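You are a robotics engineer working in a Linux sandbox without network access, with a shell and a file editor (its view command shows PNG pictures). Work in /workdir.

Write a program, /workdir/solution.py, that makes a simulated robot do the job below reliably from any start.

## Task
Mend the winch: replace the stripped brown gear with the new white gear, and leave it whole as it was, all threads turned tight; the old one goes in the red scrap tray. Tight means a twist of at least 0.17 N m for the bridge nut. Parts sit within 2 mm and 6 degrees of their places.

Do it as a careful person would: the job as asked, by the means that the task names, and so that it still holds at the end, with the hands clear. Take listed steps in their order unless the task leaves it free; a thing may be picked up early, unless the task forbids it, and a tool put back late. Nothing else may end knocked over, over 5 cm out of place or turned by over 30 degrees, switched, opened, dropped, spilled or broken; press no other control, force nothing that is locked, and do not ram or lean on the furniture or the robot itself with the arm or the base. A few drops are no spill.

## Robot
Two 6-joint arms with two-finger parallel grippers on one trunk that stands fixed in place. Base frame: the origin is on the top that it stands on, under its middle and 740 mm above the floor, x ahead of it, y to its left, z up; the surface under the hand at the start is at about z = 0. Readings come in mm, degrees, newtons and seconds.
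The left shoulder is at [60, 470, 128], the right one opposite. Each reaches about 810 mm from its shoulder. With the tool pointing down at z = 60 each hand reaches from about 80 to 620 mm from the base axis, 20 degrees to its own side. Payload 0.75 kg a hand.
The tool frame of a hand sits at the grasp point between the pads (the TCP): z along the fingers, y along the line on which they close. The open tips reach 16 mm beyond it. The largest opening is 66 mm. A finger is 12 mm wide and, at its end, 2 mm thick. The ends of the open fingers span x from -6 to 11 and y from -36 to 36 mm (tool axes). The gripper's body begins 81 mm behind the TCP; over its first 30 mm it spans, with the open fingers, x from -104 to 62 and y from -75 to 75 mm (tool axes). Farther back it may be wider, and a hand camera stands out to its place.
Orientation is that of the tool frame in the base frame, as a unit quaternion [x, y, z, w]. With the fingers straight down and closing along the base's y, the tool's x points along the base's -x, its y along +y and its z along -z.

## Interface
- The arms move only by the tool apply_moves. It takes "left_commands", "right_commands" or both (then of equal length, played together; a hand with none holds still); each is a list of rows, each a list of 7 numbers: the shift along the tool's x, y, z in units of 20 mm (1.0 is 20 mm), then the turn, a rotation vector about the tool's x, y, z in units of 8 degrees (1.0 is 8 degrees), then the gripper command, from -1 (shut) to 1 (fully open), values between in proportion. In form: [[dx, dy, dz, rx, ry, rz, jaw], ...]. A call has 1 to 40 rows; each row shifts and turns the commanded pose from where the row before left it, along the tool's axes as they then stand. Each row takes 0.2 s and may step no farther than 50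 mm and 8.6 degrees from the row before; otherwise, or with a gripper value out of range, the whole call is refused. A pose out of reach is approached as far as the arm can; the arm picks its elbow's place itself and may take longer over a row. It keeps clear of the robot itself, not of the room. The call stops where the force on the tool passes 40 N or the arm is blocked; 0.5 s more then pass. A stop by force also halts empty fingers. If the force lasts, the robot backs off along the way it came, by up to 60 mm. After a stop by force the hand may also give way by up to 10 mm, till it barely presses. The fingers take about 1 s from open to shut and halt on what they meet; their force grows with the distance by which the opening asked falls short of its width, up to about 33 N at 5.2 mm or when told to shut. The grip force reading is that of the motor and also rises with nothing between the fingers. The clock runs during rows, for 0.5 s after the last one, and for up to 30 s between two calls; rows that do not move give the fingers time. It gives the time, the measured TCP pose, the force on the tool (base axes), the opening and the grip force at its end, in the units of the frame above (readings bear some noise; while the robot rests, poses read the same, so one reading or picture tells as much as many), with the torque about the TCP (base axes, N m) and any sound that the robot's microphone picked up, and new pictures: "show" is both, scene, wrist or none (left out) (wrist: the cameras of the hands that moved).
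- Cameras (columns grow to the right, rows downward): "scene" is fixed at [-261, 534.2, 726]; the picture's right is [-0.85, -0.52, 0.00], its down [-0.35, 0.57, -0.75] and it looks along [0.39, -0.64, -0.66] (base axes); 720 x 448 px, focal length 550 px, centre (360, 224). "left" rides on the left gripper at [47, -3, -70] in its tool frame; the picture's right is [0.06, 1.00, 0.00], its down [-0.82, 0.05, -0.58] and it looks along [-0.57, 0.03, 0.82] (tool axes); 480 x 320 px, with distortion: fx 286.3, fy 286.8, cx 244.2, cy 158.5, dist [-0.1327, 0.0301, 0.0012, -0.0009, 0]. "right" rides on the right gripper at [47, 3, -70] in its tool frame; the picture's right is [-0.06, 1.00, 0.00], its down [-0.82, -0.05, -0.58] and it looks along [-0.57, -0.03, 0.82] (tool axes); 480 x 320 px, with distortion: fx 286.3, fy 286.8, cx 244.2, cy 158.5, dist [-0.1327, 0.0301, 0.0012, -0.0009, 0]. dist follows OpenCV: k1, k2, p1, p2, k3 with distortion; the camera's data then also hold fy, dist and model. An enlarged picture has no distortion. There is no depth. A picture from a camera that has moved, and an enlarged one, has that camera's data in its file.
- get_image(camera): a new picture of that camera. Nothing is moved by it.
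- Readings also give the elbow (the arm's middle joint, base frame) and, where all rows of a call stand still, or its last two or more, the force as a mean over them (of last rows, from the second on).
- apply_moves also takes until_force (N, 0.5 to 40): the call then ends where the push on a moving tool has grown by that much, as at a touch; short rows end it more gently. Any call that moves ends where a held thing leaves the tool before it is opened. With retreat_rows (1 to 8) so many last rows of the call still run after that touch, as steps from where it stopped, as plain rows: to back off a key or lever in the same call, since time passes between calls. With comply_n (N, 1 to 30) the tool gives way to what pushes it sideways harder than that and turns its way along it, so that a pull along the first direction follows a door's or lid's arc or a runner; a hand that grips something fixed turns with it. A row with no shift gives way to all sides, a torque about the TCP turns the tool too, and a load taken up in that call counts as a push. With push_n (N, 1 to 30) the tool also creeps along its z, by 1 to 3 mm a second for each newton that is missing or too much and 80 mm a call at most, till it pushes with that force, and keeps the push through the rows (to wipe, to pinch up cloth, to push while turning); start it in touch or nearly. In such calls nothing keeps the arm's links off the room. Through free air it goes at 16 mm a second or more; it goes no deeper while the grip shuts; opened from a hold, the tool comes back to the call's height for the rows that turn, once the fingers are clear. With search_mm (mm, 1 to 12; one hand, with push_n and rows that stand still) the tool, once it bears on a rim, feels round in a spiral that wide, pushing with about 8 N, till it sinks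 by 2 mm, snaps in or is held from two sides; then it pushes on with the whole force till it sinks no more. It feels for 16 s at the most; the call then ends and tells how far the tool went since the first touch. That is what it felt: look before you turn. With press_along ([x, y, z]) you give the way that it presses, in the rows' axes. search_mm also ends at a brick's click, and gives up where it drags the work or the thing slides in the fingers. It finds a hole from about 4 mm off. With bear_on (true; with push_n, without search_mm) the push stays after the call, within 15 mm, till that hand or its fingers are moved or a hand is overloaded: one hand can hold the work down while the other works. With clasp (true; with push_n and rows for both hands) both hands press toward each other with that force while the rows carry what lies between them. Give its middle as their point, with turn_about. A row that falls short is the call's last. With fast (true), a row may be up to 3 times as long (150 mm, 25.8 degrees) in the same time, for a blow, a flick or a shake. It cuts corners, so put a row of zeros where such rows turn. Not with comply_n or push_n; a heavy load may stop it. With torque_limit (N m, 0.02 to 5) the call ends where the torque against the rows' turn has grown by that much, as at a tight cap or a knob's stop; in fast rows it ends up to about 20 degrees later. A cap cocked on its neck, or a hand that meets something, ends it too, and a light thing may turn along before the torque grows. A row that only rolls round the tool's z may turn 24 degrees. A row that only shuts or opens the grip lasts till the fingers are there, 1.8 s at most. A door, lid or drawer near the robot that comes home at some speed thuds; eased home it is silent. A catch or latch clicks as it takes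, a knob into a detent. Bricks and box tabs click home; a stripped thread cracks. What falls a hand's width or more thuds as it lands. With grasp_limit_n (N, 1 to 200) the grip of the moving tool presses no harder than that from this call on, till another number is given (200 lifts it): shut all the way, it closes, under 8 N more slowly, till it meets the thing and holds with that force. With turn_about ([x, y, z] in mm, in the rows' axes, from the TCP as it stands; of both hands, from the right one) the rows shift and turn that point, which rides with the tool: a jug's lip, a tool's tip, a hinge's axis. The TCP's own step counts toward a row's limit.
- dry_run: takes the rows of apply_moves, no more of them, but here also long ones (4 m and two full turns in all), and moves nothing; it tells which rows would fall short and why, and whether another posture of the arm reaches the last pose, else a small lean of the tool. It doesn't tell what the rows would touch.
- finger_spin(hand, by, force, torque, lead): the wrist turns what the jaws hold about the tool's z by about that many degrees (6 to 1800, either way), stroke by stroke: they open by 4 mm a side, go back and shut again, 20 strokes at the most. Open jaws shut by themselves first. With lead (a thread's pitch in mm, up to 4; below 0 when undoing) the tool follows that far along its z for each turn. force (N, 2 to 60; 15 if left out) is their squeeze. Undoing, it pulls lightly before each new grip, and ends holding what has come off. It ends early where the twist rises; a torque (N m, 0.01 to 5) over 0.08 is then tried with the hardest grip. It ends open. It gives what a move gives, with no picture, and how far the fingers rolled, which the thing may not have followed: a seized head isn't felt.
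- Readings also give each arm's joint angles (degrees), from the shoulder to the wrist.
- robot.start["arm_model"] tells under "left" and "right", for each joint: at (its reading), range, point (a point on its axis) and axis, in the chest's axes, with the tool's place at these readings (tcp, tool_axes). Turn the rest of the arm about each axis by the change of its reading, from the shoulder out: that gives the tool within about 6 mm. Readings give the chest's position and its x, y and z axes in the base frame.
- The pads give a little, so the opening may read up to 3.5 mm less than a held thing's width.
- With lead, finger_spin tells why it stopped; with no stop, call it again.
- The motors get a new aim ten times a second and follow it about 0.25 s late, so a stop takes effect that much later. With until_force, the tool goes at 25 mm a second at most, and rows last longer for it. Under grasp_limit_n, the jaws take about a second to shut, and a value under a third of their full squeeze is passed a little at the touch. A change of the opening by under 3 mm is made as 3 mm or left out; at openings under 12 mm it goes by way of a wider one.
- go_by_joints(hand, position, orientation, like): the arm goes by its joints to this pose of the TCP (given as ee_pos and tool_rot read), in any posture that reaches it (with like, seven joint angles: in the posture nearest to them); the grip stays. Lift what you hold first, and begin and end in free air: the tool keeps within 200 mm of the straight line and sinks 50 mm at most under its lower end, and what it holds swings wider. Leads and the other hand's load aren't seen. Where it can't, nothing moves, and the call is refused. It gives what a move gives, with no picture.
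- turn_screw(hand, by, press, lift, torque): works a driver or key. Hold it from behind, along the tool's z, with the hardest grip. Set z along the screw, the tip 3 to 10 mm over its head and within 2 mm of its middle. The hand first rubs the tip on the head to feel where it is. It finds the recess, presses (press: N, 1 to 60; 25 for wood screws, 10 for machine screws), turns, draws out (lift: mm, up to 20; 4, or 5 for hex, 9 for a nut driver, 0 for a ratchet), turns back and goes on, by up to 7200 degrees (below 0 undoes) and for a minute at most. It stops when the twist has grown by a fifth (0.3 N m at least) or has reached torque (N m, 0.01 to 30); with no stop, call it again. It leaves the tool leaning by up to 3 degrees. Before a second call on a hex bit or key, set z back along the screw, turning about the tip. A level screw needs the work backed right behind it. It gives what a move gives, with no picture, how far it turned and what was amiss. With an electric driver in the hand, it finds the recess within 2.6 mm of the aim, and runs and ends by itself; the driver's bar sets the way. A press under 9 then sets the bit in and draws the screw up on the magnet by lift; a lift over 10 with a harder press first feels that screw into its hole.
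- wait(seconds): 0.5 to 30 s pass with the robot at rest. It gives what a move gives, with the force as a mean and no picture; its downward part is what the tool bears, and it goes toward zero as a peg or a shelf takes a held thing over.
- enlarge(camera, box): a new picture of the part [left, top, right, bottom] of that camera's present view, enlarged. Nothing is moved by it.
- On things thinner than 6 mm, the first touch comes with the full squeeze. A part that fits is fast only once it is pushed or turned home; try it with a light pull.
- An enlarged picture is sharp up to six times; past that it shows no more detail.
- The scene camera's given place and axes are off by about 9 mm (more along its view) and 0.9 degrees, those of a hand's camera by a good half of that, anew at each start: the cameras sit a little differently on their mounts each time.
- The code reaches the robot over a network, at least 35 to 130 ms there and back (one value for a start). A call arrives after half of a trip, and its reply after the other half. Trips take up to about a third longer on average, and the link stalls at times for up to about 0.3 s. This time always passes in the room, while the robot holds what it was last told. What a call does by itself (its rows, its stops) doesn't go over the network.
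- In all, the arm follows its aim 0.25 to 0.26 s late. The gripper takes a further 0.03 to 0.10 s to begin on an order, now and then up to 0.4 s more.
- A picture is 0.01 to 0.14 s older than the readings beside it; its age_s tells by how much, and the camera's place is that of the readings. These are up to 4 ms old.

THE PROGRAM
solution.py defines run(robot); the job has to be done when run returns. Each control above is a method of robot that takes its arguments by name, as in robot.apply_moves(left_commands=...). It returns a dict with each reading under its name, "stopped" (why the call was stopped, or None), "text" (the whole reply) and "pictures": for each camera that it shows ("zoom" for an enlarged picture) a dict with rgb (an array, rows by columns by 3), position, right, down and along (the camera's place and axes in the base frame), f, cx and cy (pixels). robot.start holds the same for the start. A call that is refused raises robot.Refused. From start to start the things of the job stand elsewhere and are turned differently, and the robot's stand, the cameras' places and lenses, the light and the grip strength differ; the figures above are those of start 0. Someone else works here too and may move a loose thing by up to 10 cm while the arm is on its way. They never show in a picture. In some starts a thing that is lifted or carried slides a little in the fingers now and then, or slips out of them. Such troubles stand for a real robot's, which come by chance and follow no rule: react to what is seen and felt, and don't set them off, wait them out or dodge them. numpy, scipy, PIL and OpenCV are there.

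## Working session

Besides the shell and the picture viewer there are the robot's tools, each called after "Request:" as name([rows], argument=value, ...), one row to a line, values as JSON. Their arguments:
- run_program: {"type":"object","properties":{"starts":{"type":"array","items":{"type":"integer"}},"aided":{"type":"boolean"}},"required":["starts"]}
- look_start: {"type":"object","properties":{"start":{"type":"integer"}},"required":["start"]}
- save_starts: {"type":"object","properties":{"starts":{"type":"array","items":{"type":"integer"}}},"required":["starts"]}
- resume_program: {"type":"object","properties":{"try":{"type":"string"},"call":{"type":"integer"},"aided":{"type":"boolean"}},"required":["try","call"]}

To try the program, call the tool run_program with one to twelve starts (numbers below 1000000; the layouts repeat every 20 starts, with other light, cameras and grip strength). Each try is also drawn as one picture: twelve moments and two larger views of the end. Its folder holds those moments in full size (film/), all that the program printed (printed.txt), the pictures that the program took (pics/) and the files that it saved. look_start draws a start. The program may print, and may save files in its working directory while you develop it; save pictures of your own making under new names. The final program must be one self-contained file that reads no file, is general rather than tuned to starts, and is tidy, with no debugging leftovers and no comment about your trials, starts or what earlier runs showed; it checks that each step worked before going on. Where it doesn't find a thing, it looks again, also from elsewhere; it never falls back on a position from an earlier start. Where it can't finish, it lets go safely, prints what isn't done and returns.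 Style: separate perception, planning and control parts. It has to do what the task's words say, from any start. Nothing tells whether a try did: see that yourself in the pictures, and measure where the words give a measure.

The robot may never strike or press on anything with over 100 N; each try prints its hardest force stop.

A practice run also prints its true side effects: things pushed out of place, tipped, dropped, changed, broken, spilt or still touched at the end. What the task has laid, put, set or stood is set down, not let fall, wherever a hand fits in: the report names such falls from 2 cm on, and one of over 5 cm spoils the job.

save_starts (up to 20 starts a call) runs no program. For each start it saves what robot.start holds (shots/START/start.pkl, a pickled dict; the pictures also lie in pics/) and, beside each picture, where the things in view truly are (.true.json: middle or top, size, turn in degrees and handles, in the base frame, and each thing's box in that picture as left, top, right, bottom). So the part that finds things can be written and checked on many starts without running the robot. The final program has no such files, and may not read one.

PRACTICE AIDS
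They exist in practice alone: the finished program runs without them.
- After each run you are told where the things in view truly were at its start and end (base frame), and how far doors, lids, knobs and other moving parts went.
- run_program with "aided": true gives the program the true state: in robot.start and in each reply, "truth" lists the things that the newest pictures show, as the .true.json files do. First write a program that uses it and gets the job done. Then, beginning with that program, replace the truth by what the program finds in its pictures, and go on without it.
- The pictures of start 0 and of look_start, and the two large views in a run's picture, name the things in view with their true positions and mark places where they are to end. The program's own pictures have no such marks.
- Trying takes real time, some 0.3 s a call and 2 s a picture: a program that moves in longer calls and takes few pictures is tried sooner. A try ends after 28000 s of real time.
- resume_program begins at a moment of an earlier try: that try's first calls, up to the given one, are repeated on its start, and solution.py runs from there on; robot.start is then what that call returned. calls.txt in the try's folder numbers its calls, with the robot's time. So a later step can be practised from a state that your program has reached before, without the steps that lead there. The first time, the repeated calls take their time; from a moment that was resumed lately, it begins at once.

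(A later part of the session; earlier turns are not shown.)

```bash
cd /workdir; cat src/30_vision* src/40_plan*
```

```text
# ============================================================================
# Perception: pictures, and the fitting of shapes to their edges
# ============================================================================

def camera_pose(data):
    axes = np.c_[data["right"], data["down"], data["along"]]
    return pose(data["position"], Rotation.from_matrix(axes).as_matrix())


class Picture:
    """A picture with its lens. Points are given in the camera's frame."""

    def __init__(self, data):
        self.rgb = np.asarray(data["rgb"]).astype(np.float32)
        self.smooth = cv2.GaussianBlur(self.rgb, (0, 0), 0.7)
        self.size = np.array(self.rgb.shape[1::-1])
        self.focal = np.array([data["f"], data.get("fy", data["f"])], float)
        self.centre = np.array([data["cx"], data["cy"]], float) - 0.5
        self.distortion = np.array(data.get("dist", np.zeros(5)), float)
        self.covered = np.zeros(self.rgb.shape[:2], np.uint8)

    def project(self, points):
        plane = points[..., :2] / np.maximum(points[..., 2:], 1.0)
        x, y = plane[..., 0], plane[..., 1]
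        k1, k2, p1, p2, k3 = self.distortion
        r2 = np.minimum(x * x + y * y, 2.0)
        gain = 1 + r2 * (k1 + r2 * (k2 + r2 * k3))
        bent = np.stack([x * gain + 2 * p1 * x * y + p2 * (r2 + 2 * x * x),
                         y * gain + p1 * (r2 + 2 * y * y) + 2 * p2 * x * y], -1)
        return bent * self.focal + self.centre

    def rays(self, pixels):
        pixels = np.asarray(pixels, float)
        rays = np.concatenate([(pixels - self.centre) / self.focal, np.ones_like(pixels[..., :1])], -1)
        if self.distortion.any():
            for _ in range(8):
                rays[..., :2] += (pixels - self.project(rays)) / self.focal
        return unit(rays)

    def shows(self, pixels, margin=2):
        """Which pixels lie in the picture and are not covered by the fingers."""
        inside = ((pixels >= margin) & (pixels <= self.size - 1 - margin)).all(-1)
        index = np.clip(np.rint(pixels), 0, self.size - 1).astype(int)
        return inside & (self.covered[index[..., 1], index[..., 0]] == 0)

    def cover(self, lumps):
        """Mark as covered what lies behind these convex lumps."""
        for lump in lumps:
            a, b = np.triu_indices(len(lump), 1)
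            points = (lump[a] + np.linspace(0, 1, 12)[:, None, None] * (lump[b] - lump[a])).reshape(-1, 3)
            points = points[(points[:, 2] > 8) & (np.linalg.norm(points[:, :2], axis=1) < 1.4 * points[:, 2])]
            if len(points) > 2:
                cv2.fillConvexPoly(self.covered, cv2.convexHull(np.rint(self.project(points)).astype(np.int32)), 1)
        self.covered = cv2.dilate(self.covered, np.ones((5, 5), np.uint8))

    def sample(self, pixels, image=None):
        """Values at a two-dimensional array of pixels."""
        image = self.smooth if image is None else image
        return cv2.remap(image, pixels.astype(np.float32), None, cv2.INTER_LINEAR, borderMode=cv2.BORDER_REPLICATE)


def cast(bodies, rays):
    """Distance to and colour of what each ray from the camera meets first.

    A body is a pair: its solids and its pose in the camera's frame.
    """
    depth = np.full(len(rays), np.inf)
    colour = np.tile(np.array(TABLE, float), (len(rays), 1))
    for solids, frame in bodies:
        eye, local = inverse(frame)[:3, 3], rays @ frame[:3, :3]
        for solid in solids:
            distance = solid.hit(eye, local)
            nearer = distance < depth
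            if nearer.any():
                depth[nearer], colour[nearer] = distance[nearer], solid.colour
    return depth, colour


class Outline:
    """The edge points of a body that a picture should show, with the colour step across each."""

    def __init__(self, picture, solids, frame, others=()):
        eye = inverse(frame)[:3, 3]
        pieces = [(p, t, np.full(len(p), i)) for i, solid in enumerate(solids) for p, t in solid.edges(eye)]
        points, along, owner = (np.concatenate(part) for part in zip(*pieces))
        seen = carry(frame, points)
        pixels = picture.project(seen)
        tangent = picture.project(carry(frame, points + 0.2 * along)) - pixels
        normal = unit(tangent)[:, ::-1] * [1, -1]
        bodies = [(solids, frame), *others]
        distance = np.linalg.norm(seen, axis=1)
        keep = (seen[:, 2] > 20) & picture.shows(pixels) & (cast(bodies, unit(seen))[0] > distance - 0.3)
        keep &= np.linalg.norm(tangent, axis=1) * distance > 0.05 * picture.focal[0]
        aside = normal * (0.7 * picture.focal[0] / distance)[:, None]
        before, after = (cast(bodies, picture.rays(pixels + side * aside))[1] for side in (-1, 1))
        self.points, self.pixels, self.normal, self.owner = points[keep], pixels[keep], normal[keep], owner[keep]
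        self.step = np.log((after[keep] + 15) / (before[keep] + 15))
        self.scale = picture.focal[0] / np.median(distance)

    def response(self, gradient):
        """How well relative colour gradients (point, place, channel) agree with the expected steps."""
        step_light = self.step.mean(1)
        step_hue = self.step - step_light[:, None]
        size = np.linalg.norm(step_hue, axis=1)
        light = gradient.mean(-1)
        hue = np.einsum("npc,nc->np", gradient, unit(step_hue))
        signed = light * np.sign(step_light)[:, None]
        light = np.where((np.abs(step_light) > 0.9)[:, None], np.maximum(signed, 0), np.abs(light))
        trust = np.clip(size / 0.4, 0, 1)[:, None]
        return np.maximum(0, 1.5 * trust * hue + (1 - 0.6 * trust) * light)

    def profiles(self, picture, reach):
        """Edge response along each point's normal, at whole pixels from -reach to reach."""
        offsets = np.arange(-reach - 1, reach + 2)
        line = self.pixels[:, None] + offsets[None, :, None] * self.normal[:, None]
        tangent = self.normal[:, None, ::-1] * [1, -1]
        colours = sum(picture.sample(line + k * tangent) for k in (-1.2, 0, 1.2)) / 3
        level = cv2.blur(colours, (7, 1), borderType=cv2.BORDER_REPLICATE)[:, 1:-1] + 20
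        response = self.response((colours[:, 2:] - colours[:, :-2]) / level)
        return response * picture.shows(line[:, 1:-1], 1)


def edge_peaks(response, count=4):
    """Places (in pixels from the middle) and strengths of the best few maxima of each profile."""
    left, middle, right = response[:, :-2], response[:, 1:-1], response[:, 2:]
    peaks = np.where((middle >= left) & (middle > right) & (left > 0) & (right > 0), middle, 0)
    order = np.argsort(-peaks, axis=1)[:, :count]
    left, middle, right, peaks = (np.take_along_axis(a, order, 1) for a in (left, middle, right, peaks))
    fine = 0.5 * (right - left) / np.maximum(2 * middle - left - right, 1e-6)
    return order + 1 - response.shape[1] // 2 + np.clip(fine, -0.5, 0.5), peaks


class Fit:
    """The pose of a body that best explains a picture's edges.

    The guess may be wrong by a shift and a turn in the axes of pivot, with the spreads in sigma.
    support is the share of the expected edge points that were found; covariance is the doubt that is left.
    """

    def __init__(self, picture, solids, guess, pivot, sigma, others=(), search=True):
        self.picture, self.solids, self.guess, self.pivot, self.others = picture, solids, guess, pivot, others
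        self.sigma = np.array(sigma, float)
        self.twist, self.covariance = np.zeros(6), np.diag(self.sigma ** 2)
        self.support, self.count = 0.0, 0
        for breadth in (1.0, 0.35) if search else ():
            self.search(breadth)
        for widths in ((2.5, 1.8, 1.3), (1.5, 1.0, 0.8, 0.7)):
            self.refine(widths)

    def moved(self, twist):
        return self.pivot @ twisted(np.eye(4), twist) @ inverse(self.pivot) @ self.guess

    @property
    def frame(self):
        return self.moved(self.twist)

    def linearise(self):
        """The outline at the present pose, and how far each part of a twist moves its points."""
        self.outline = outline = Outline(self.picture, self.solids, self.frame, self.others)
        self.count = len(outline.points)
        moves = [self.picture.project(carry(self.moved(self.twist + 0.05 * e), outline.points)) - outline.pixels
                 for e in np.eye(6)]
        return outline, np.einsum("kni,ni->nk", np.array(moves), outline.normal) / 0.05

    def search(self, breadth):
        """Move to the best of many random twists, narrowing in on it."""
        outline, slope = self.linearise()
        if self.count < 12:
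            return
        spread = breadth * self.sigma
        reach = int(np.clip(2.6 * np.percentile(np.linalg.norm(slope * spread, axis=1), 80), 5, 70))
        response = outline.profiles(self.picture, reach)
        response = (response / (response + 0.12)).astype(np.float32)
        rows = np.arange(self.count)[::max(1, self.count // 220)]
        random = np.random.default_rng(0)
        best = np.zeros((1, 6))
        for share in (1.0, 0.5, 0.3, 0.15, 0.08):
            blur = max(0.7, 0.1 * share * reach)
            table = cv2.GaussianBlur(cv2.dilate(response, np.ones((1, 2 * int(blur / 2) + 1))), (0, 1), blur)
            trials = best[random.integers(len(best), size=2500)] + random.normal(size=(2500, 6)) * spread * share
            trials[:len(best)] = best
            place = np.clip(np.rint(trials @ slope[rows].T).astype(int) + reach, 0, 2 * reach)
            score = table[rows, place].mean(1) - 0.003 * (((trials + self.twist) / self.sigma) ** 2).sum(1)
            best = trials[np.argsort(-score)[:max(1, int(60 * share))]]
        self.twist = self.twist + best[0]

    def refine(self, widths):
        """Least squares on the nearest strong edges, with a window that narrows."""
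        outline, slope = self.linearise()
        if self.count < 12:
            self.support = 0.0
            return
        places, strengths = edge_peaks(outline.profiles(self.picture, 7))
        strengths = strengths ** 2 / (strengths ** 2 + 0.07 ** 2)
        change, rows = np.zeros(6), np.arange(self.count)
        for width in np.repeat(widths, 2):
            misfit = places - (slope @ change)[:, None]
            merit = strengths * np.exp(-0.5 * (misfit / width) ** 2)
            choice = merit.argmax(1)
            weight = merit[rows, choice]
            information = (slope.T * weight) @ slope + np.diag(self.sigma ** -2.0)
            pull = slope.T @ (weight * misfit[rows, choice]) - (self.twist + change) / self.sigma ** 2
            change = change + np.linalg.solve(information, pull)
        self.twist = self.twist + change
        self.covariance = np.linalg.inv(information)
        self.weight, self.misfit = weight, misfit[rows, choice]
        self.support = float(np.mean(weight > 0.15))



# ============================================================================
# Perception: the table from above, and things on it by their colour and size
# ============================================================================

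CELL = 3.0
CELLS = np.stack(np.meshgrid(np.arange(-130, 630, CELL), np.arange(-620, 620, CELL), indexing="ij"), -1)


def cell_values(grid, points):
    """The values of a grid under these points."""
    index = np.clip(np.rint((points[..., :2] - CELLS[0, 0]) / CELL).astype(int), 0, np.array(grid.shape) - 1)
    return grid[index[..., 0], index[..., 1]]


def gap_to(points, frame, length, breadth):
    """How far points lie outside a rectangle that is long in the frame's y, or a disc if length is 0."""
    local = np.abs((points[..., :2] - frame[:2, 3]) @ turn(EZ * yaw_of(frame))[:2, :2])
    if not length:
        return np.linalg.norm(local, axis=-1) - breadth / 2
    outside = local - [breadth / 2, length / 2]
    return np.linalg.norm(np.maximum(outside, 0), axis=-1) + np.minimum(outside.max(-1), 0)


def gaps_from(mask):
    """The distance of each cell from the marked cells; it is below 0 inside them."""
    outside, inside = (cv2.distanceTransform(m.astype(np.uint8), cv2.DIST_L2, 5) for m in (~mask, mask))
    return CELL * (np.minimum(outside, 300) - inside)


def colour_logs(picture):
    """For each pixel the logarithms of red over green, of blue over green, and of its brightness."""
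    logs = np.log(cv2.GaussianBlur(picture.rgb, (0, 0), 1.0) + 12)
    return np.dstack([logs[..., 0] - logs[..., 1], logs[..., 2] - logs[..., 1], logs.mean(2)])


def table_tone(pictures):
    """The colour that the table has for a camera."""
    logs = np.concatenate([colour_logs(picture)[picture.covered == 0] for picture in pictures])
    red, blue, light = logs.T
    tan = logs[(light > 4.5) & (np.abs(red - 0.08) < 0.12) & (blue > -0.4) & (blue < -0.05)]
    return np.array([np.median(tan[:, 0]), np.percentile(tan[:, 1], 35), np.median(tan[:, 2])])


def colour_classes(picture, table):
    red, blue, light = np.moveaxis(colour_logs(picture) - table, -1, 0)
    red, blue = (hue / np.clip(-table[1] / 0.18, 0.7, 1.2) for hue in (red, blue))
    neutral = (np.abs(red + 0.04) < 0.11) & (blue > 0.06) & (blue < 0.25)
    return {"table": (np.abs(red) < 0.07) & (np.abs(blue + 0.01) < 0.07) & (light > -1.3),
            "red": (red > 0.3) & (blue > -0.25), "green": (red < -0.2) & (blue < 0.1),
            "yellow": blue < -0.35, "blue": (blue > 0.22) & (red < -0.08),
            "brown": (red > 0.04) & (red < 0.3) & (blue < -0.06) & (blue > -0.35),
            "grey": neutral, "white": neutral & (light > -0.9), "black": (neutral & (light < -0.45)) | (light < -1.5)}


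class View:
    """A picture of a hand's camera, with the readings that go with it."""

    def __init__(self, arm):
        self.arm, self.picture, self.reading, self.jacobian = arm, arm.picture(), arm.reading, arm.jacobian
        self.held = [(arm.held.solids, arm.mount @ arm.held.in_hand)] if arm.held else []
        self.classes = None

    @property
    def tool(self):
        return twisted(self.reading, self.arm.error.twist(self.reading, self.jacobian))

    @property
    def lens(self):
        """The change from the base's frame to the camera's."""
        return self.arm.mount @ inverse(self.tool)

    def shown(self, tone, pixels):
        """How much of a class of colour a two-dimensional array of pixels shows."""
        self.classes = self.classes or colour_classes(self.picture, self.arm.table_tone)
        return self.picture.sample(pixels, self.classes[tone].astype(np.float32))

    def plan(self, tone, height):
        """Which cells show that colour at that height, and which cells are seen at all."""
        points = carry(self.lens, np.dstack([CELLS, np.zeros(CELLS.shape[:2]) + height]))
        pixels = self.picture.project(points)
        seen = self.picture.shows(pixels) & (np.linalg.norm(points[..., :2], axis=-1) < 1.3 * points[..., 2])
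        if self.held:
            seen[seen] = np.isinf(cast(self.held, unit(points[seen]))[0])
        return self.shown(tone, pixels) * seen, seen.astype(np.float32)


def shapes_in(view, tone, length, breadth, height, allowed=True, count=3):
    """The likeliest places of a disc or rectangle of one colour: pairs of a score up to 1 and a frame."""
    values, seen = view.plan(tone, height)
    around = -1.2 * values - 0.3 * (seen - values - view.plan("table", height)[0])
    reach = int(np.hypot(length, breadth) / 2 / CELL) + 6
    offsets = CELL * (np.stack(np.mgrid[:2 * reach + 1, :2 * reach + 1], -1) - reach)
    yaws, scores = np.arange(0, 180, 5) if length else [0], []
    for yaw in yaws:
        gap, score = gap_to(offsets, upright((0, 0, 0), yaw), length, breadth), 0
        for grid, zone in ((values, gap < 0), (around, (gap > 4) & (gap < 14))):
            total, share = (cv2.filter2D(g, -1, np.float32(zone / zone.sum()), borderType=cv2.BORDER_CONSTANT)
                            for g in (grid, seen))
            score = score + total / (0.8 * share + 0.2)
        scores.append(score)
    best, found = np.max(scores, 0) * allowed, []
    for _ in range(count):
        cell = np.unravel_index(best.argmax(), best.shape)
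        if best[cell] < 0.15:
            break
        found.append((float(best[cell]), upright([*CELLS[cell], 0], yaws[np.argmax([s[cell] for s in scores])])))
        best = best * (np.linalg.norm(CELLS - CELLS[cell], axis=-1) > max(breadth, 0.2 * length))
    return found


class Patch:
    """The rays of a view round a part, and whether each shows its colour. Known things hide it or may look alike."""

    def __init__(self, view, part, frame, margin, known):
        lens, self.part = view.lens, part
        radius, step = max(part.length, part.breadth) / 2 + margin, max(part.breadth, part.length / 4) / 16
        offsets = np.mgrid[-radius:radius:step, -radius:radius:step, :1].reshape(3, -1).T
        points = carry(lens @ frame, part.middle) + offsets[np.linalg.norm(offsets, axis=1) < radius]
        pixels = view.picture.project(points)
        seen = view.picture.shows(pixels) & (np.linalg.norm(points[:, :2], axis=1) < 1.3 * points[:, 2])
        rays, shown = unit(points[seen]), view.shown(part.tone, pixels[None])[0, seen]
        self.depth, colour = cast([(solids, lens @ place) for solids, place in known], rays)
        alike = np.isfinite(self.depth) & (np.linalg.norm(np.log(colour / part.solids[0].colour), axis=1) < 0.7)
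        self.eye, self.rays = inverse(lens)[:3, 3], rays @ lens[:3, :3]
        self.wanted, self.unwanted = shown * ~alike, 1 - shown

    def areas(self, frames):
        """For each frame, the area that the part's shape and its colour have in common, and that they cover."""
        turns = frames[:, :3, :3]
        eyes, rays = (self.eye - frames[:, None, :3, 3]) @ turns, self.rays @ turns
        hit = np.any([solid.hit(eyes, rays) < self.depth for solid in self.part.solids], 0)
        return np.array([hit @ self.wanted, self.wanted.sum() + hit @ self.unwanted + 5])


def overlap(patches, frames):
    """How well the part's shape covers its colour at each of these frames, up to 1."""
    common, covered = sum(patch.areas(frames) for patch in patches)
    return common / covered


def best_overlap(patches, frame, shift, swing):
    """Search round a frame, by that spread of shifts and turns, for the best overlap. Gives both."""
    random, middle, best = np.random.default_rng(0), pose(patches[0].part.middle), frame[None]
    for share in 0.8 ** np.arange(16 if swing else 8):
        trials = best[random.integers(len(best), size=300 if swing else 100)] @ middle
        spread = share * random.uniform(0.3, 1, (len(trials), 1))
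        trials[:, :3, 3] += random.normal(size=(len(trials), 3)) * shift * spread
        trials[:, :3, :3] = turn(random.normal(size=(len(trials), 3)) * swing * share ** 0.5 * spread) @ trials[:, :3, :3]
        trials = np.concatenate([best, trials @ inverse(middle)])
        scores = overlap(patches, trials)
        moved = np.linalg.norm((trials - frame)[:, :3] @ middle[:, 3], axis=1) / shift
        order = np.argsort(0.01 * moved ** 2 - scores)
        best = trials[order[:int(4 + 26 * share)]]
    return float(scores[order[0]]), best[0]
```

```bash
cd /workdir; cat src/50_world* src/60_planning*
```

```text
# ============================================================================
# Perception: where the winch, the tray and the parts are
# ============================================================================

class World:
    """What is believed about the things on the table."""

    def __init__(self, shoulders):
        self.winch, self.tray, self.fixed, self.parts = None, None, frame_solids(), make_parts()
        self.off_robot = np.linalg.norm(CELLS, axis=-1) > 60
        for shoulder in shoulders:
            self.off_robot &= np.linalg.norm(CELLS - shoulder[:2], axis=-1) > 105
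        self.in_reach = np.min([np.linalg.norm(CELLS - shoulder[:2], axis=-1) for shoulder in shoulders], 0) < 580
        self.bare = np.zeros(CELLS.shape[:2], bool)
        self.tall_gap = np.full(CELLS.shape[:2], 300.0)
        for part in self.parts.values():
            part.fitted = part.name != "white gear"

    def seat(self, part):
        return self.winch @ part.seat

    def winch_solids(self, without=None):
        """The winch as it stands, in its own frame."""
        return self.fixed + [Placed(solid, part.seat if self.winch is None else inverse(self.winch) @ part.frame)
                             for part in self.parts.values() if part.fitted and part is not without
                             for solid in part.solids]

    def base_gap(self, points):
        return gap_to(points, self.winch @ BASE_MIDDLE, BASE[0] + 20, BASE[1])

    def bodies(self, without):
        """The solids and the frame of each other thing that is known."""
        loose = [part for part in self.parts.values() if part is not without and not part.fitted]
        return [(self.winch_solids(without), self.winch), (tray_solids(), self.tray),
                *((part.solids, part.frame) for part in loose if part.frame is not None)]

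    def relief(self, without):
        """How high the other things that are known stand over each cell."""
        heights = np.zeros(CELLS.shape[:2], np.float32)
        for solids, frame in self.bodies(without):
            near = np.linalg.norm(CELLS - frame[:2, 3], axis=-1) < 130
            eyes = carry(inverse(frame), np.insert(CELLS[near], 2, 200, axis=1))
            depth = np.min([solid.hit(eyes, -frame[2, :3]) for solid in solids], 0)
            heights[near] = np.maximum(heights[near], 200 - depth)
        return heights

    def calibrate(self, arm):
        """Find from the fingers how the camera sits on the hand."""
        picture = arm.picture()
        picture.covered[:] = 0
        fit = Fit(picture, fingers(arm.opening), arm.mount, arm.mount @ pose(TIP), [6, 6, 6, 0.4, 0.4, 0.4])
        if fit.support > 0.75:
            arm.mount, arm.calibrated = fit.frame, True

    def find_winch(self, views):
        """Place the winch by all the views that show it, and let them teach the arms."""
        sightings = []
        for view in views:
            guesses = [view.lens @ frame @ upright((0, 0, 0), yaw) @ inverse(BASE_MIDDLE)
                       for _, frame in shapes_in(view, "blue", *BASE, 30, count=1) for yaw in (0, 180)]
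            fits = [Fit(view.picture, self.winch_solids(), guess, guess, [7, 9, 5, 2.5, 2.5, 4]) for guess in guesses]
            fit = max(fits, key=lambda fit: fit.support, default=None)
            if fit and fit.support > 0.72 and fit.count > 330:
                sightings.append((view, fit, inverse(view.lens) @ fit.frame))
        if not sightings:
            return False
        likeliest = max(sightings, key=lambda sighting: sighting[1].support * sighting[1].count)[2]
        sightings = [(view, fit, inverse(fit.frame) @ view.arm.mount) for view, fit, frame in sightings
                     if np.linalg.norm(twist_between(frame, likeliest) / [130, 130, 90, 30, 30, 30]) < 1]

        def misfit(place):
            winch = upright([*place[:2], 0], place[2])
            return np.concatenate([twist_between(view.reading, winch @ tool) / [8, 8, 8, 3, 3, 4]
                                   for view, _, tool in sightings])

        place = least_squares(misfit, [*likeliest[:2, 3], yaw_of(likeliest)]).x
        self.winch = upright([*place[:2], 0], place[2])
        for view, fit, tool in sightings:
            view.arm.error.learn(view.reading, view.jacobian, self.winch @ tool, np.diag([2, 2, 2, 0.5, 0.5, 0.3]) ** 2)
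        for part in self.parts.values():
            part.frame = self.seat(part) if part.fitted else None
        for view in views:
            if view not in [sighting[0] for sighting in sightings]:
                self.sight_winch(view, 0.72)
        return True

    def map_table(self, views):
        """Mark what is bare table, and what is large enough to be tall."""
        bare, seen = (sum(grids) for grids in zip(*(view.plan("table", 0) for view in views)))
        specks, lumps = (cv2.getStructuringElement(cv2.MORPH_ELLIPSE, (size, size)) for size in (3, 25))
        taken = cv2.morphologyEx((bare < np.maximum(0.6, 0.3 * seen)).astype(np.uint8), cv2.MORPH_OPEN, specks) > 0
        self.bare = ~taken & self.off_robot
        taken &= (seen > 0) & (self.base_gap(CELLS) > 15) & (np.linalg.norm(CELLS, axis=-1) > 120)
        if self.tray is not None:
            taken &= gap_to(CELLS, self.tray, *TRAY) > 15
        self.tall_gap = gaps_from(cv2.morphologyEx(taken.astype(np.uint8), cv2.MORPH_OPEN, lumps) > 0)

    def find_tray(self, views):
        """Place the tray by the view that shows it best."""
        found = [shape for view in views for shape in shapes_in(view, "red", *TRAY, 20, count=1)]
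        score, frame = max(found, key=lambda shape: shape[0], default=(0, None))
        if score > 0.55:
            self.tray = frame
        return score > 0.55

    def sight_winch(self, view, support=0.58):
        """Correct the belief about the tool's pose by the winch."""
        arm, lens = view.arm, view.lens
        sigma = np.maximum(arm.error.spread(view.reading, view.jacobian), [2.5, 2.5, 2.5, 0.8, 0.8, 0.8])
        fit = Fit(view.picture, self.winch_solids(), lens @ self.winch, lens @ pose(view.tool[:3, 3]), sigma, view.held)
        if fit.support < support or fit.count < 40:
            return False
        arm.error.learn(view.reading, view.jacobian, self.winch @ inverse(fit.frame) @ arm.mount, fit.covariance)
        return True

    def sight_held(self, view):
        """Correct the belief about how the part lies in the fingers; only plain evidence shows that it has slid."""
        arm, part = view.arm, view.arm.held
        winch = [(self.winch_solids(), view.lens @ self.winch)]
        fit, slid = (Fit(view.picture, part.solids, arm.mount @ part.gripped, arm.mount @ pose(TIP), sigma, winch)
                     for sigma in ([0.8, 0.3, 0.8, 0.3, 0.3, 0.5], [3, 0.5, 3, 1, 6, 1]))
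        if slid.support > max(0.6, fit.support + 0.12):
            fit, part.gripped = slid, inverse(arm.mount) @ slid.frame
        if fit.support > 0.5:
            part.in_hand = inverse(arm.mount) @ fit.frame
            view.held = [(part.solids, fit.frame)]
        return fit.support > 0.5

    def fit_part(self, view, part, frame, sigma):
        """Fit a part near this frame; gives the support and the better frame."""
        lens = view.lens
        winch = [(self.winch_solids(without=part), lens @ self.winch)]
        fit = Fit(view.picture, part.solids, lens @ frame, lens @ frame, sigma, winch)
        return fit.support * min(1.0, fit.count / 30), inverse(lens) @ fit.frame

    def sight_fitted(self, view, part):
        """Look for a part on its pins, and see how high it sits."""
        seat = self.seat(part)
        support, frame = self.fit_part(view, part, shifted(seat, 3 * EZ), [0.6, 0.6, 4, 0.7, 0.7, 0.5])
        if support > 0.62:
            part.frame, part.fitted = shifted(seat, max(frame[2, 3] - seat[2, 3], 0) * EZ), True
        return support > 0.62

    def sight_loose(self, view, part):
        """Correct the belief about a part that is near where it was."""
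        support, frame = self.fit_part(view, part, part.frame, [3, 3, 2, 0.7, 0.7, 1.5])
        if support > 0.6:
            part.frame = frame
        return support > 0.6

    def likely_places(self, views, part):
        """Where the part's colour and size show on the table: pairs of a score and a frame, the best first."""
        allowed = self.off_robot & (self.base_gap(CELLS) > 0) & (self.tall_gap > -10) & self.in_reach
        for other in self.parts.values():
            if other is not part and other.frame is not None and other.tone == part.tone:
                allowed &= gap_to(CELLS, other.frame, other.length, other.breadth) > 0
        found = [shape for view in views for shape in shapes_in(view, part.tone, part.length, part.breadth, 8, allowed)]
        found.sort(key=lambda shape: -shape[0])
        places = []
        while found:
            frame = found[0][1]
            alike = [np.linalg.norm(other[:2, 3] - frame[:2, 3]) < 25 for _, other in found]
            scores = [score for (score, _), same in zip(found, alike) if same][:3]
            places.append((sum(scores) / min(3, len(views)), frame))
            found = [shape for shape, same in zip(found, alike) if not same]
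        return sorted(places, key=lambda place: -place[0])

    def find_loose(self, view, part):
        """Look for a part all over a picture."""
        guesses = [frame @ upright((0, 0, 0), yaw) for score, frame in self.likely_places([view], part)
                   for yaw in ((0, 180) if part.length else (0,))]
        fits = [self.fit_part(view, part, guess, [4, 9 if part.length else 4, 3, 1, 1, 3]) for guess in guesses]
        support, frame = max(fits, key=lambda fit: fit[0], default=(0, None))
        if support > 0.62:
            part.frame = frame
        return support > 0.62


# ============================================================================
# Planning: which arm, which way round, and where to put things
# ============================================================================

CRUISE, HIGH = 148.0, 320.0
STRETCH, EASY_STRETCH = 592.0, 565.0
ROLL_LIMIT, MAST_GAP = 165.0, 150.0
BODY = np.array([(x, y, -81) for x in (-104, -50, 0, 62) for y in (-75, 0, 75)], float)


def above(position, height):
    return np.array([position[0], position[1], height], float)


def stretch_at(arm, position):
    """How far the arm has to stretch to carry something over this place."""
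    return arm.stretch(fingers_down(above(position, CRUISE), arm.heading(position)))


def arms_for(arms, *positions):
    """The arms that reach all these places, the one that stretches least first."""
    stretches = {arm: max(stretch_at(arm, position) for position in positions) for arm in arms}
    return sorted((arm for arm in arms if stretches[arm] < STRETCH), key=stretches.get)


def awkwardness(world, arm, tool):
    """A cost for a pose of the tool: its body near the mast or tall things, its wrist far round."""
    body, roll = carry(tool, BODY), abs(arm.roll_at(tool))
    cost = 2 * max(40 - gap_to(np.zeros(2), tool @ pose((-21, 0, -81)), 150, 166), 0)
    cost += np.maximum(20 - 0.4 * body[:, 2] - cell_values(world.tall_gap, body), 0).max()
    cost += np.maximum(25 - gap_to(body, world.winch, 200, 30), 0).max() * (tool[2, 3] < 35)
    return cost + 0.03 * roll + 100 * (roll > ROLL_LIMIT)


def grasp_on(frame, part, yaw):
    """The tool's pose that takes hold of a part."""
    tool = fingers_down(carry(frame, (0, 0, part.tips)), yaw)
    return tool @ pose((0, 0, -TIP[2]))


def holding(part, frame, yaw):
    """The tool's pose that holds the part at this frame; a round part turns so that the camera looks toward yaw."""
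    tool = frame @ inverse(part.in_hand)
    spin = 0 if part.length else yaw - look_of(tool)
    return frame @ upright((0, 0, 0), spin) @ inverse(part.in_hand)


def lookout(arm, aside=400, ahead=230):
    """A pose high over the arm's own side, from which its camera looks across the table."""
    side = np.sign(arm.kinematics.shoulder[1])
    return fingers_down((ahead, side * aside, HIGH), -90 * side)


def yaw_for(world, arm, part, frame):
    """The best way round to hold a part at this frame."""
    if part.length or (world.base_gap(frame[:3, 3]) < 0 and not part.threaded):
        yaws = yaw_of(frame if part.length else world.winch) + np.array([90, -90])
    else:
        yaws = arm.heading(frame[:3, 3]) + np.arange(-150, 151, 15)
    gap = world.free_gap(without=part)

    def cost(yaw):
        tool = grasp_on(frame, part, yaw)
        tips = carry(tool, [(0, side * (part.width / 2 + 16), 16) for side in (-1, 1)])
        return awkwardness(world, arm, tool) + np.maximum(10 - cell_values(gap, tips), 0).max() * (tips[0, 2] < 30)

    return float(wrapped(min(yaws, key=cost)))


def vantage(world, arm, part, frame, other_side=False):
    """A pose from which the hand's camera has a good view of a part at this frame."""
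    yaw = yaw_for(world, arm, part, frame) + 180 * other_side
    poses = [fingers_down(above(frame[:3, 3], CRUISE + rise), yaw) @ pose((back, 0, 0)) for back, rise in ((30, 0), (0, 0))]
    return min(poses, key=lambda tool: awkwardness(world, arm, tool) + 10 * (arm.stretch(tool) > STRETCH))


def stroke_for(world, arm, part):
    """The lowest and highest yaw between which the hand can turn a nut."""
    yaws = arm.heading(world.seat(part)[:3, 3]) + np.arange(-160, 161, 10)
    costs = np.array([awkwardness(world, arm, grasp_on(world.seat(part), part, yaw)) for yaw in yaws])
    for steps in (24, 20, 16, 12, 8):
        worst = np.array([costs[first:first + steps + 1].max() for first in range(len(yaws) - steps)])
        if worst.min() < 6:
            break
    return yaws[worst.argmin()], yaws[worst.argmin() + steps]


def resting_place(world, arms, part, near):
    """A free place on the table for a part, in reach of all these arms."""
    gap, spans = world.free_gap(without=part), []
    for arm in arms:
        spans.append(np.linalg.norm(CELLS - arm.kinematics.shoulder[:2], axis=-1))
    cost = np.linalg.norm(CELLS - near[:2], axis=-1) + 0.7 * np.max(spans, 0)
    shortfalls = [np.max(spans, 0) - 515, 240 - np.min(spans, 0), MAST_GAP - np.linalg.norm(CELLS, axis=-1),
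                  125 - gap_to(CELLS, world.winch, 200, 0), 110 - world.tall_gap, 20 - CELLS[..., 0]]
    cost = cost + 10 * np.maximum(shortfalls, 0).sum(0)
    options = []
    for yaw in yaw_of(world.winch) + np.array([0, 30, -30, 60, -60, 90] if part.length else [0]):
        spine = np.linspace(-0.5, 0.5, 11 if part.length else 1)[:, None] * part.length * turn(EZ * yaw)[:2, 1]
        room = np.min([cell_values(gap, CELLS + offset) for offset in spine], 0) - part.breadth / 2
        total = cost + 6 * np.maximum(38 - room, 0) + 1e4 * (room < 15) + abs(yaw - yaw_of(world.winch))
        cell = np.unravel_index(total.argmin(), total.shape)
        options.append((total[cell], upright([*CELLS[cell], 0], yaw)))
    total, frame = min(options, key=lambda option: option[0])
    if total > 1e4:
        raise Setback(f"there is no room for the {part.name}")
    return frame


def route(arm, target):
    """Poses that lead up, over all that stands on the table and round the mast, and down to target."""
    tool = arm.tool
    start, end = (above(frame[:3, 3], max(frame[2, 3], CRUISE)) for frame in (tool, target))
    first, last = arm.roll_at(tool), arm.roll_at(target)
    least = min(MAST_GAP, np.linalg.norm(start[:2]), np.linalg.norm(end[:2]))
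    poses = [shifted(tool, start - tool[:3, 3])]
    for share in (0.25, 0.5, 0.75):
        point = start + share * (end - start)
        point[:2] *= max(1.0, least / np.linalg.norm(point[:2]))
        poses.append(fingers_down(point, arm.heading(point) + first + share * (last - first)))
    return poses + [shifted(target, end - target[:3, 3]), target]
```

```bash
cd /workdir; cat src/70_arm*
```

```text
# ============================================================================
# Control: one arm, from its joints to moves of its tool
# ============================================================================

def damped_solve(jacobian, twist):
    """The change of the joints that gives the tool this twist."""
    weights = np.array([1, 1, 1, 3, 3, 3])
    jacobian = jacobian * weights[:, None]
    return np.linalg.solve(jacobian.T @ jacobian + 0.01 * np.eye(6), jacobian.T @ (twist * weights))


def spaced(start, aims):
    """The poses, with more in between wherever a step would be too long for one row."""
    result = []
    for aim in aims:
        twist = twist_between(start, aim)
        count = int(max(np.linalg.norm(twist[:3]) / 48, np.linalg.norm(twist[3:]) / 8.3)) + 1
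        result += [twisted(start, twist * (k + 1) / count) for k in range(count)]
        start = aim
    return result


class Kinematics:
    """Forward and inverse kinematics of an arm, in the poses that its motors read."""

    JOINTS = [0, 1, 3, 4, 5, 6]

    def __init__(self, model, chest):
        self.rest = np.array(model["at"])[self.JOINTS]
        self.limits = np.array(model["range"])[self.JOINTS]
        self.points = np.array(model["point"])[self.JOINTS] + chest
        self.axes = unit(np.array(model["axis"])[self.JOINTS])
        self.tool = pose(np.array(model["tcp"]) + chest, Rotation.from_matrix(np.array(model["tool_axes"]).T).as_matrix())
        self.shoulder, self.sense = self.points[1], np.sign(self.axes[0, 2])

    def forward(self, joints):
        """The tool's pose, and the twist that one degree of each joint gives it."""
        chain, points, axes = np.eye(4), [], []
        for point, axis, rotation in zip(self.points, self.axes, turn(self.axes * (joints - self.rest)[:, None])):
            points.append(carry(chain, point))
            axes.append(chain[:3, :3] @ axis)
            chain = chain @ pose(point - rotation @ point, rotation)
        tool = chain @ self.tool
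        return tool, np.hstack([np.radians(np.cross(axes, tool[:3, 3] - np.array(points))), axes]).T

    def solve(self, target, joints):
        """Joint angles near the given ones that bring the tool nearest to target, and the miss in mm."""
        for _ in range(25):
            tool, jacobian = self.forward(joints)
            miss = twist_between(tool, target)
            if np.linalg.norm(miss) < 0.05:
                break
            step = damped_solve(jacobian, miss)
            joints = np.clip(joints + step * min(1, 20 / np.abs(step).max()), *self.limits.T)
        return joints, float(np.linalg.norm(miss))


class ReadingError:
    """Learns the twist from the tool's pose as read to its true pose, as a Gaussian process.

    It is the sum of joint offsets, a twist that is fixed in the room, one that is fixed in the tool,
    and local parts that fade over a distance.
    """

    JOINTS = np.array([1.2, 0.7, 0.7, 0.7, 0.7, 0.7])
    ROOM = np.diag([10, 10, 7, 2.5, 2.5, 4])
    TOOL = np.array([0.8, 0.8, 0.5, 0.4, 0.4, 0.1])
    LOCAL = ((200, np.diag([1.5, 1.5, 1.5, 0.4, 0.4, 0.4]) ** 2), (30, np.diag([0.5, 0.5, 0.5, 0.1, 0.1, 0.15]) ** 2))
    FLOOR = np.diag([0.2, 0.2, 0.25, 0.2, 0.2, 0.1]) ** 2

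    def __init__(self):
        self.readings, self.bases = np.zeros((0, 4, 4)), np.zeros((0, 6, 18))
        self.twists, self.weights, self.gram = np.zeros(0), np.zeros(0), np.zeros((0, 0))

    def basis(self, reading, jacobian):
        return np.hstack([jacobian * self.JOINTS, self.ROOM, np.kron(np.eye(2), reading[:3, :3]) * self.TOOL])

    def kernel(self, reading, jacobian):
        """The covariance of the twist at this reading with those that were seen, and with itself."""
        basis = self.basis(reading, jacobian)
        change = np.concatenate([self.readings, [reading]]) - reading
        gaps = np.hypot(np.linalg.norm(change[:, :3, 3], axis=1), 50 * np.linalg.norm(change[:, :3, :3], axis=(1, 2)))
        blocks = basis @ np.concatenate([self.bases, [basis]]).transpose(0, 2, 1)
        for length, size in self.LOCAL:
            blocks = blocks + np.exp(-gaps / length)[:, None, None] * size
        return blocks[:-1].transpose(1, 0, 2).reshape(6, -1), blocks[-1]

    def twist(self, reading, jacobian):
        return self.kernel(reading, jacobian)[0] @ self.weights

    def spread(self, reading, jacobian):
        across, own = self.kernel(reading, jacobian)
        return np.sqrt(np.diag(own - across @ np.linalg.solve(self.gram, across.T)))

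    def learn(self, reading, jacobian, tool, covariance):
        across, own = self.kernel(reading, jacobian)
        self.gram = np.block([[self.gram, across.T], [across, own + 2 * covariance + self.FLOOR]])
        self.readings = np.concatenate([self.readings, [reading]])
        self.bases = np.concatenate([self.bases, [self.basis(reading, jacobian)]])
        self.twists = np.r_[self.twists, twist_between(reading, tool)]
        self.weights = np.linalg.solve(self.gram, self.twists)


class Lag:
    """Learns the twist from the command to the reading, as a Kalman filter.

    Its state: a twist of the command that is fixed in the room, the sag of shoulder and elbow under their load,
    the friction by which each joint trails its command, and joint offsets that fade with the way gone.
    lead tells for each joint which way it last went, from -1 to 1.
    """

    FRICTION, LOAD_FRICTION = np.array([0.29, 0, 0.39, 0.11, 0.11, 0.27]), np.array([0, 0.088, 0, 0, 0, 0])
    OFFSET = np.array([0.1, 0.2, 0.25, 0.15, 0.2, 0.15])

    def __init__(self):
        self.state = np.r_[np.zeros(6), -0.15, -0.11, np.ones(6), np.zeros(6)]
        self.covariance = np.diag(np.r_[np.zeros(6), 0.02, 0.04, np.full(6, 0.15), self.OFFSET] ** 2)
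        self.place = np.eye(4)

    def band(self, jacobian):
        return self.FRICTION + self.LOAD_FRICTION * np.abs(jacobian[2])

    def basis(self, reading, jacobian, lead):
        room = np.eye(6)
        room[:3, 3:] = np.radians(np.cross(np.eye(3), reading[:3, 3])).T
        gone = np.linalg.norm(twist_between(self.place, reading) / [200, 200, 200, 120, 120, 120])
        fading = np.r_[np.ones(14), np.full(6, np.exp(-gone - 0.01))]
        return np.hstack([room, (jacobian * jacobian[2])[:, 1:3], -jacobian * lead * self.band(jacobian), jacobian]), fading

    def twist(self, reading, jacobian, lead):
        basis, fading = self.basis(reading, jacobian, lead)
        return basis @ (fading * self.state)

    def learn(self, reading, jacobian, lead, twist, doubt):
        """doubt tells for each joint how far it may have stuck, as a share of its friction."""
        basis, fading = self.basis(reading, jacobian, lead)
        state, covariance = fading * self.state, np.outer(fading, fading) * self.covariance
        covariance[14:, 14:] += np.diag((1 - fading[14:] ** 2) * self.OFFSET ** 2)
        noise = jacobian * (0.04 + doubt * self.band(jacobian))
        gain = np.linalg.solve(basis @ covariance @ basis.T + noise @ noise.T + 1e-3 * np.eye(6), basis @ covariance).T
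        self.state, self.covariance = state + gain @ (twist - basis @ state), covariance - gain @ basis @ covariance
        self.place = reading

    def anchor(self, reading, jacobian, lead):
        """The command is not known, and is counted from this reading from now on."""
        self.covariance[:6], self.covariance[:, :6] = 0, 0
        self.covariance[:6, :6] = np.diag([100, 100, 100, 10, 10, 10]) ** 2
        self.learn(reading, jacobian, lead, np.zeros(6), 1.0)


class Setback(Exception):
    """A step did not work, and may be tried again."""


class Arm:
    """One arm. Targets and the tool's pose are true poses, as far as they are known."""

    OPEN, RUN_UP = 66.0, 1.0

    def __init__(self, robot, side):
        self.robot, self.side = robot, side
        self.kinematics = Kinematics(robot.start["arm_model"][side], np.array(robot.start["chest position"]))
        self.error, self.lag = ReadingError(), Lag()
        self.held, self.table_tone, self.calibrated = None, None, False
        self.take(robot.start)
        self.aim, self.jaw, self.lead = self.reading, 1.0, np.zeros(6)
        self.lag.anchor(self.reading, self.jacobian, self.lead)
        self.mount = inverse(camera_pose(robot.start["pictures"][side])) @ self.reading

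    def take(self, reply):
        """Keep the readings of a reply."""
        name = self.side + "_"
        self.reply, self.stopped = reply, reply.get("stopped")
        self.reading = pose(reply[name + "ee_pos"], Rotation.from_quat(reply[name + "tool_rot"]).as_matrix())
        self.joints = np.array(reply[name + "joint angles"])[Kinematics.JOINTS]
        self.jacobian = self.kinematics.forward(self.joints)[1]
        self.force, self.moment = np.array(reply[name + "force"]), np.array(reply[name + "moment"])
        self.opening = reply[name + "gripper_width"]

    @property
    def tool(self):
        return twisted(self.reading, self.error.twist(self.reading, self.jacobian))

    @property
    def camera(self):
        return self.tool @ inverse(self.mount)

    def heading(self, position):
        """The direction from the shoulder to a place."""
        offset = position - self.kinematics.shoulder
        return float(np.degrees(np.arctan2(offset[1], offset[0])))

    def roll_at(self, tool):
        """How far the wrist is turned from its middle with the tool at this pose."""
        return wrapped(look_of(tool) - self.heading(tool[:3, 3]))

    def reading_for(self, target):
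        """The reading at which the tool is truly at target, and the arm's Jacobian there."""
        reading, joints = target, self.joints.copy()
        joints[[0, 5]] = self.kinematics.sense * np.array([self.heading(target[:3, 3]), -self.roll_at(target)])
        for _ in range(2):
            joints = self.kinematics.solve(reading, joints)[0]
            jacobian = self.kinematics.forward(joints)[1]
            reading = twisted(target, -self.error.twist(reading, jacobian))
        return reading, jacobian

    def stretch(self, target):
        """The distance from shoulder to wrist with the tool at target."""
        wrist = carry(inverse(self.kinematics.tool), self.kinematics.points[4])
        return float(np.linalg.norm(carry(self.reading_for(target)[0], wrist) - self.kinematics.shoulder))

    def send(self, aims, rest=1, **options):
        """Command these poses, one a row. Tells whether the arm got to the end."""
        rows = []
        for aim in aims:
            change, self.aim = inverse(self.aim) @ aim, aim
            rows.append([*map(float, change[:3, 3] / 20), *map(float, turn_of(change[:3, :3]) / 8), self.jaw])
        rows += [[0.0] * 6 + [self.jaw]] * rest
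        arrived = True
        while rows and arrived:
            batch, rows = rows[:40], rows[40:]
            wanted = {key: value for key, value in options.items() if key != "show" or not rows}
            self.take(self.robot.apply_moves(**{self.side + "_commands": batch}, **wanted))
            arrived = not self.stopped and "out of reach" not in self.reply["text"]
        if not arrived:
            self.aim = self.reading
            self.lag.anchor(self.reading, self.jacobian, self.lead)
        if self.held and self.opening < self.held.width - 9:
            part, self.held = self.held, None
            part.frame = upright(above(carry(self.tool, part.in_hand[:3, 3]), 0), yaw_of(self.tool @ part.in_hand))
            raise Setback(f"the {part.name} slipped out of the fingers")
        return arrived

    def follow(self, legs, free=True, **options):
        """Go along straight legs, each a reading and the mm a row. Free moves teach the lag."""
        here, joints, aims, run = self.reading, self.joints, [], np.zeros(6)
        for goal, step in legs:
            twist = twist_between(here, goal)
            count = int(max(np.linalg.norm(twist[:3]) / step, np.linalg.norm(twist[3:]) / min(6, step))) + 1
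            for _ in range(count):
                here = twisted(here, twist / count)
                jacobian = self.kinematics.forward(joints)[1]
                change = damped_solve(jacobian, twist / count)
                joints, run = joints + change, np.where(run * change > 0, run, 0) + change
                self.lead = np.clip(0.7 * self.lead + change / 0.08, -1, 1)
                aims.append(twisted(here, -self.lag.twist(here, jacobian, self.lead)))
        arrived = self.send(spaced(self.aim, aims), **options)
        if arrived and free:
            doubt = np.where(np.abs(run) < 0.6, 0.8, 0.15 if step < 10 else 0.5)
            self.lag.learn(self.reading, self.jacobian, self.lead, twist_between(self.aim, self.reading), doubt)
        return arrived

    def glide(self, *targets, step=35, **options):
        return self.follow([(self.reading_for(target)[0], step) for target in targets], **options)

    def settle(self, target, **options):
        """Come down on target with a run-up in every joint, as small steps would stick and jump."""
        reading, jacobian = self.reading_for(target)
        rise = damped_solve(jacobian, np.r_[8 * EZ, np.zeros(3)])
        run_up = np.where(rise < -0.1, -1, 1) * np.maximum(np.abs(rise), self.RUN_UP)
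        return self.follow([(twisted(reading, jacobian @ run_up), 30), (reading, 6)], **options)

    def set_jaws(self, opening, **options):
        self.jaw = float(np.clip(2 * opening / self.OPEN - 1, -1, 1))
        self.send([], rest=2, **options)

    def roll(self, angle, rise=0.0, step=22.0, **options):
        """Turn the wrist alone, counterclockwise as seen from above. Gives how far it went."""
        shares, before = np.linspace(0, 1, int(abs(angle) / step) + 2)[1:], self.joints[5]
        self.send([self.aim @ upright((0, 0, -rise * share), -angle * share) for share in shares], **options)
        return self.kinematics.sense * (before - self.joints[5])

    def picture(self):
        """The present picture of the hand's camera."""
        data = (self.reply.get("pictures") or {}).get(self.side)
        if data is None:
            data = self.robot.get_image(camera=self.side)["pictures"][self.side]
        picture = Picture(data)
        picture.cover([carry(self.mount, lump) for lump in finger_bulk(self.opening)])
        return picture
```

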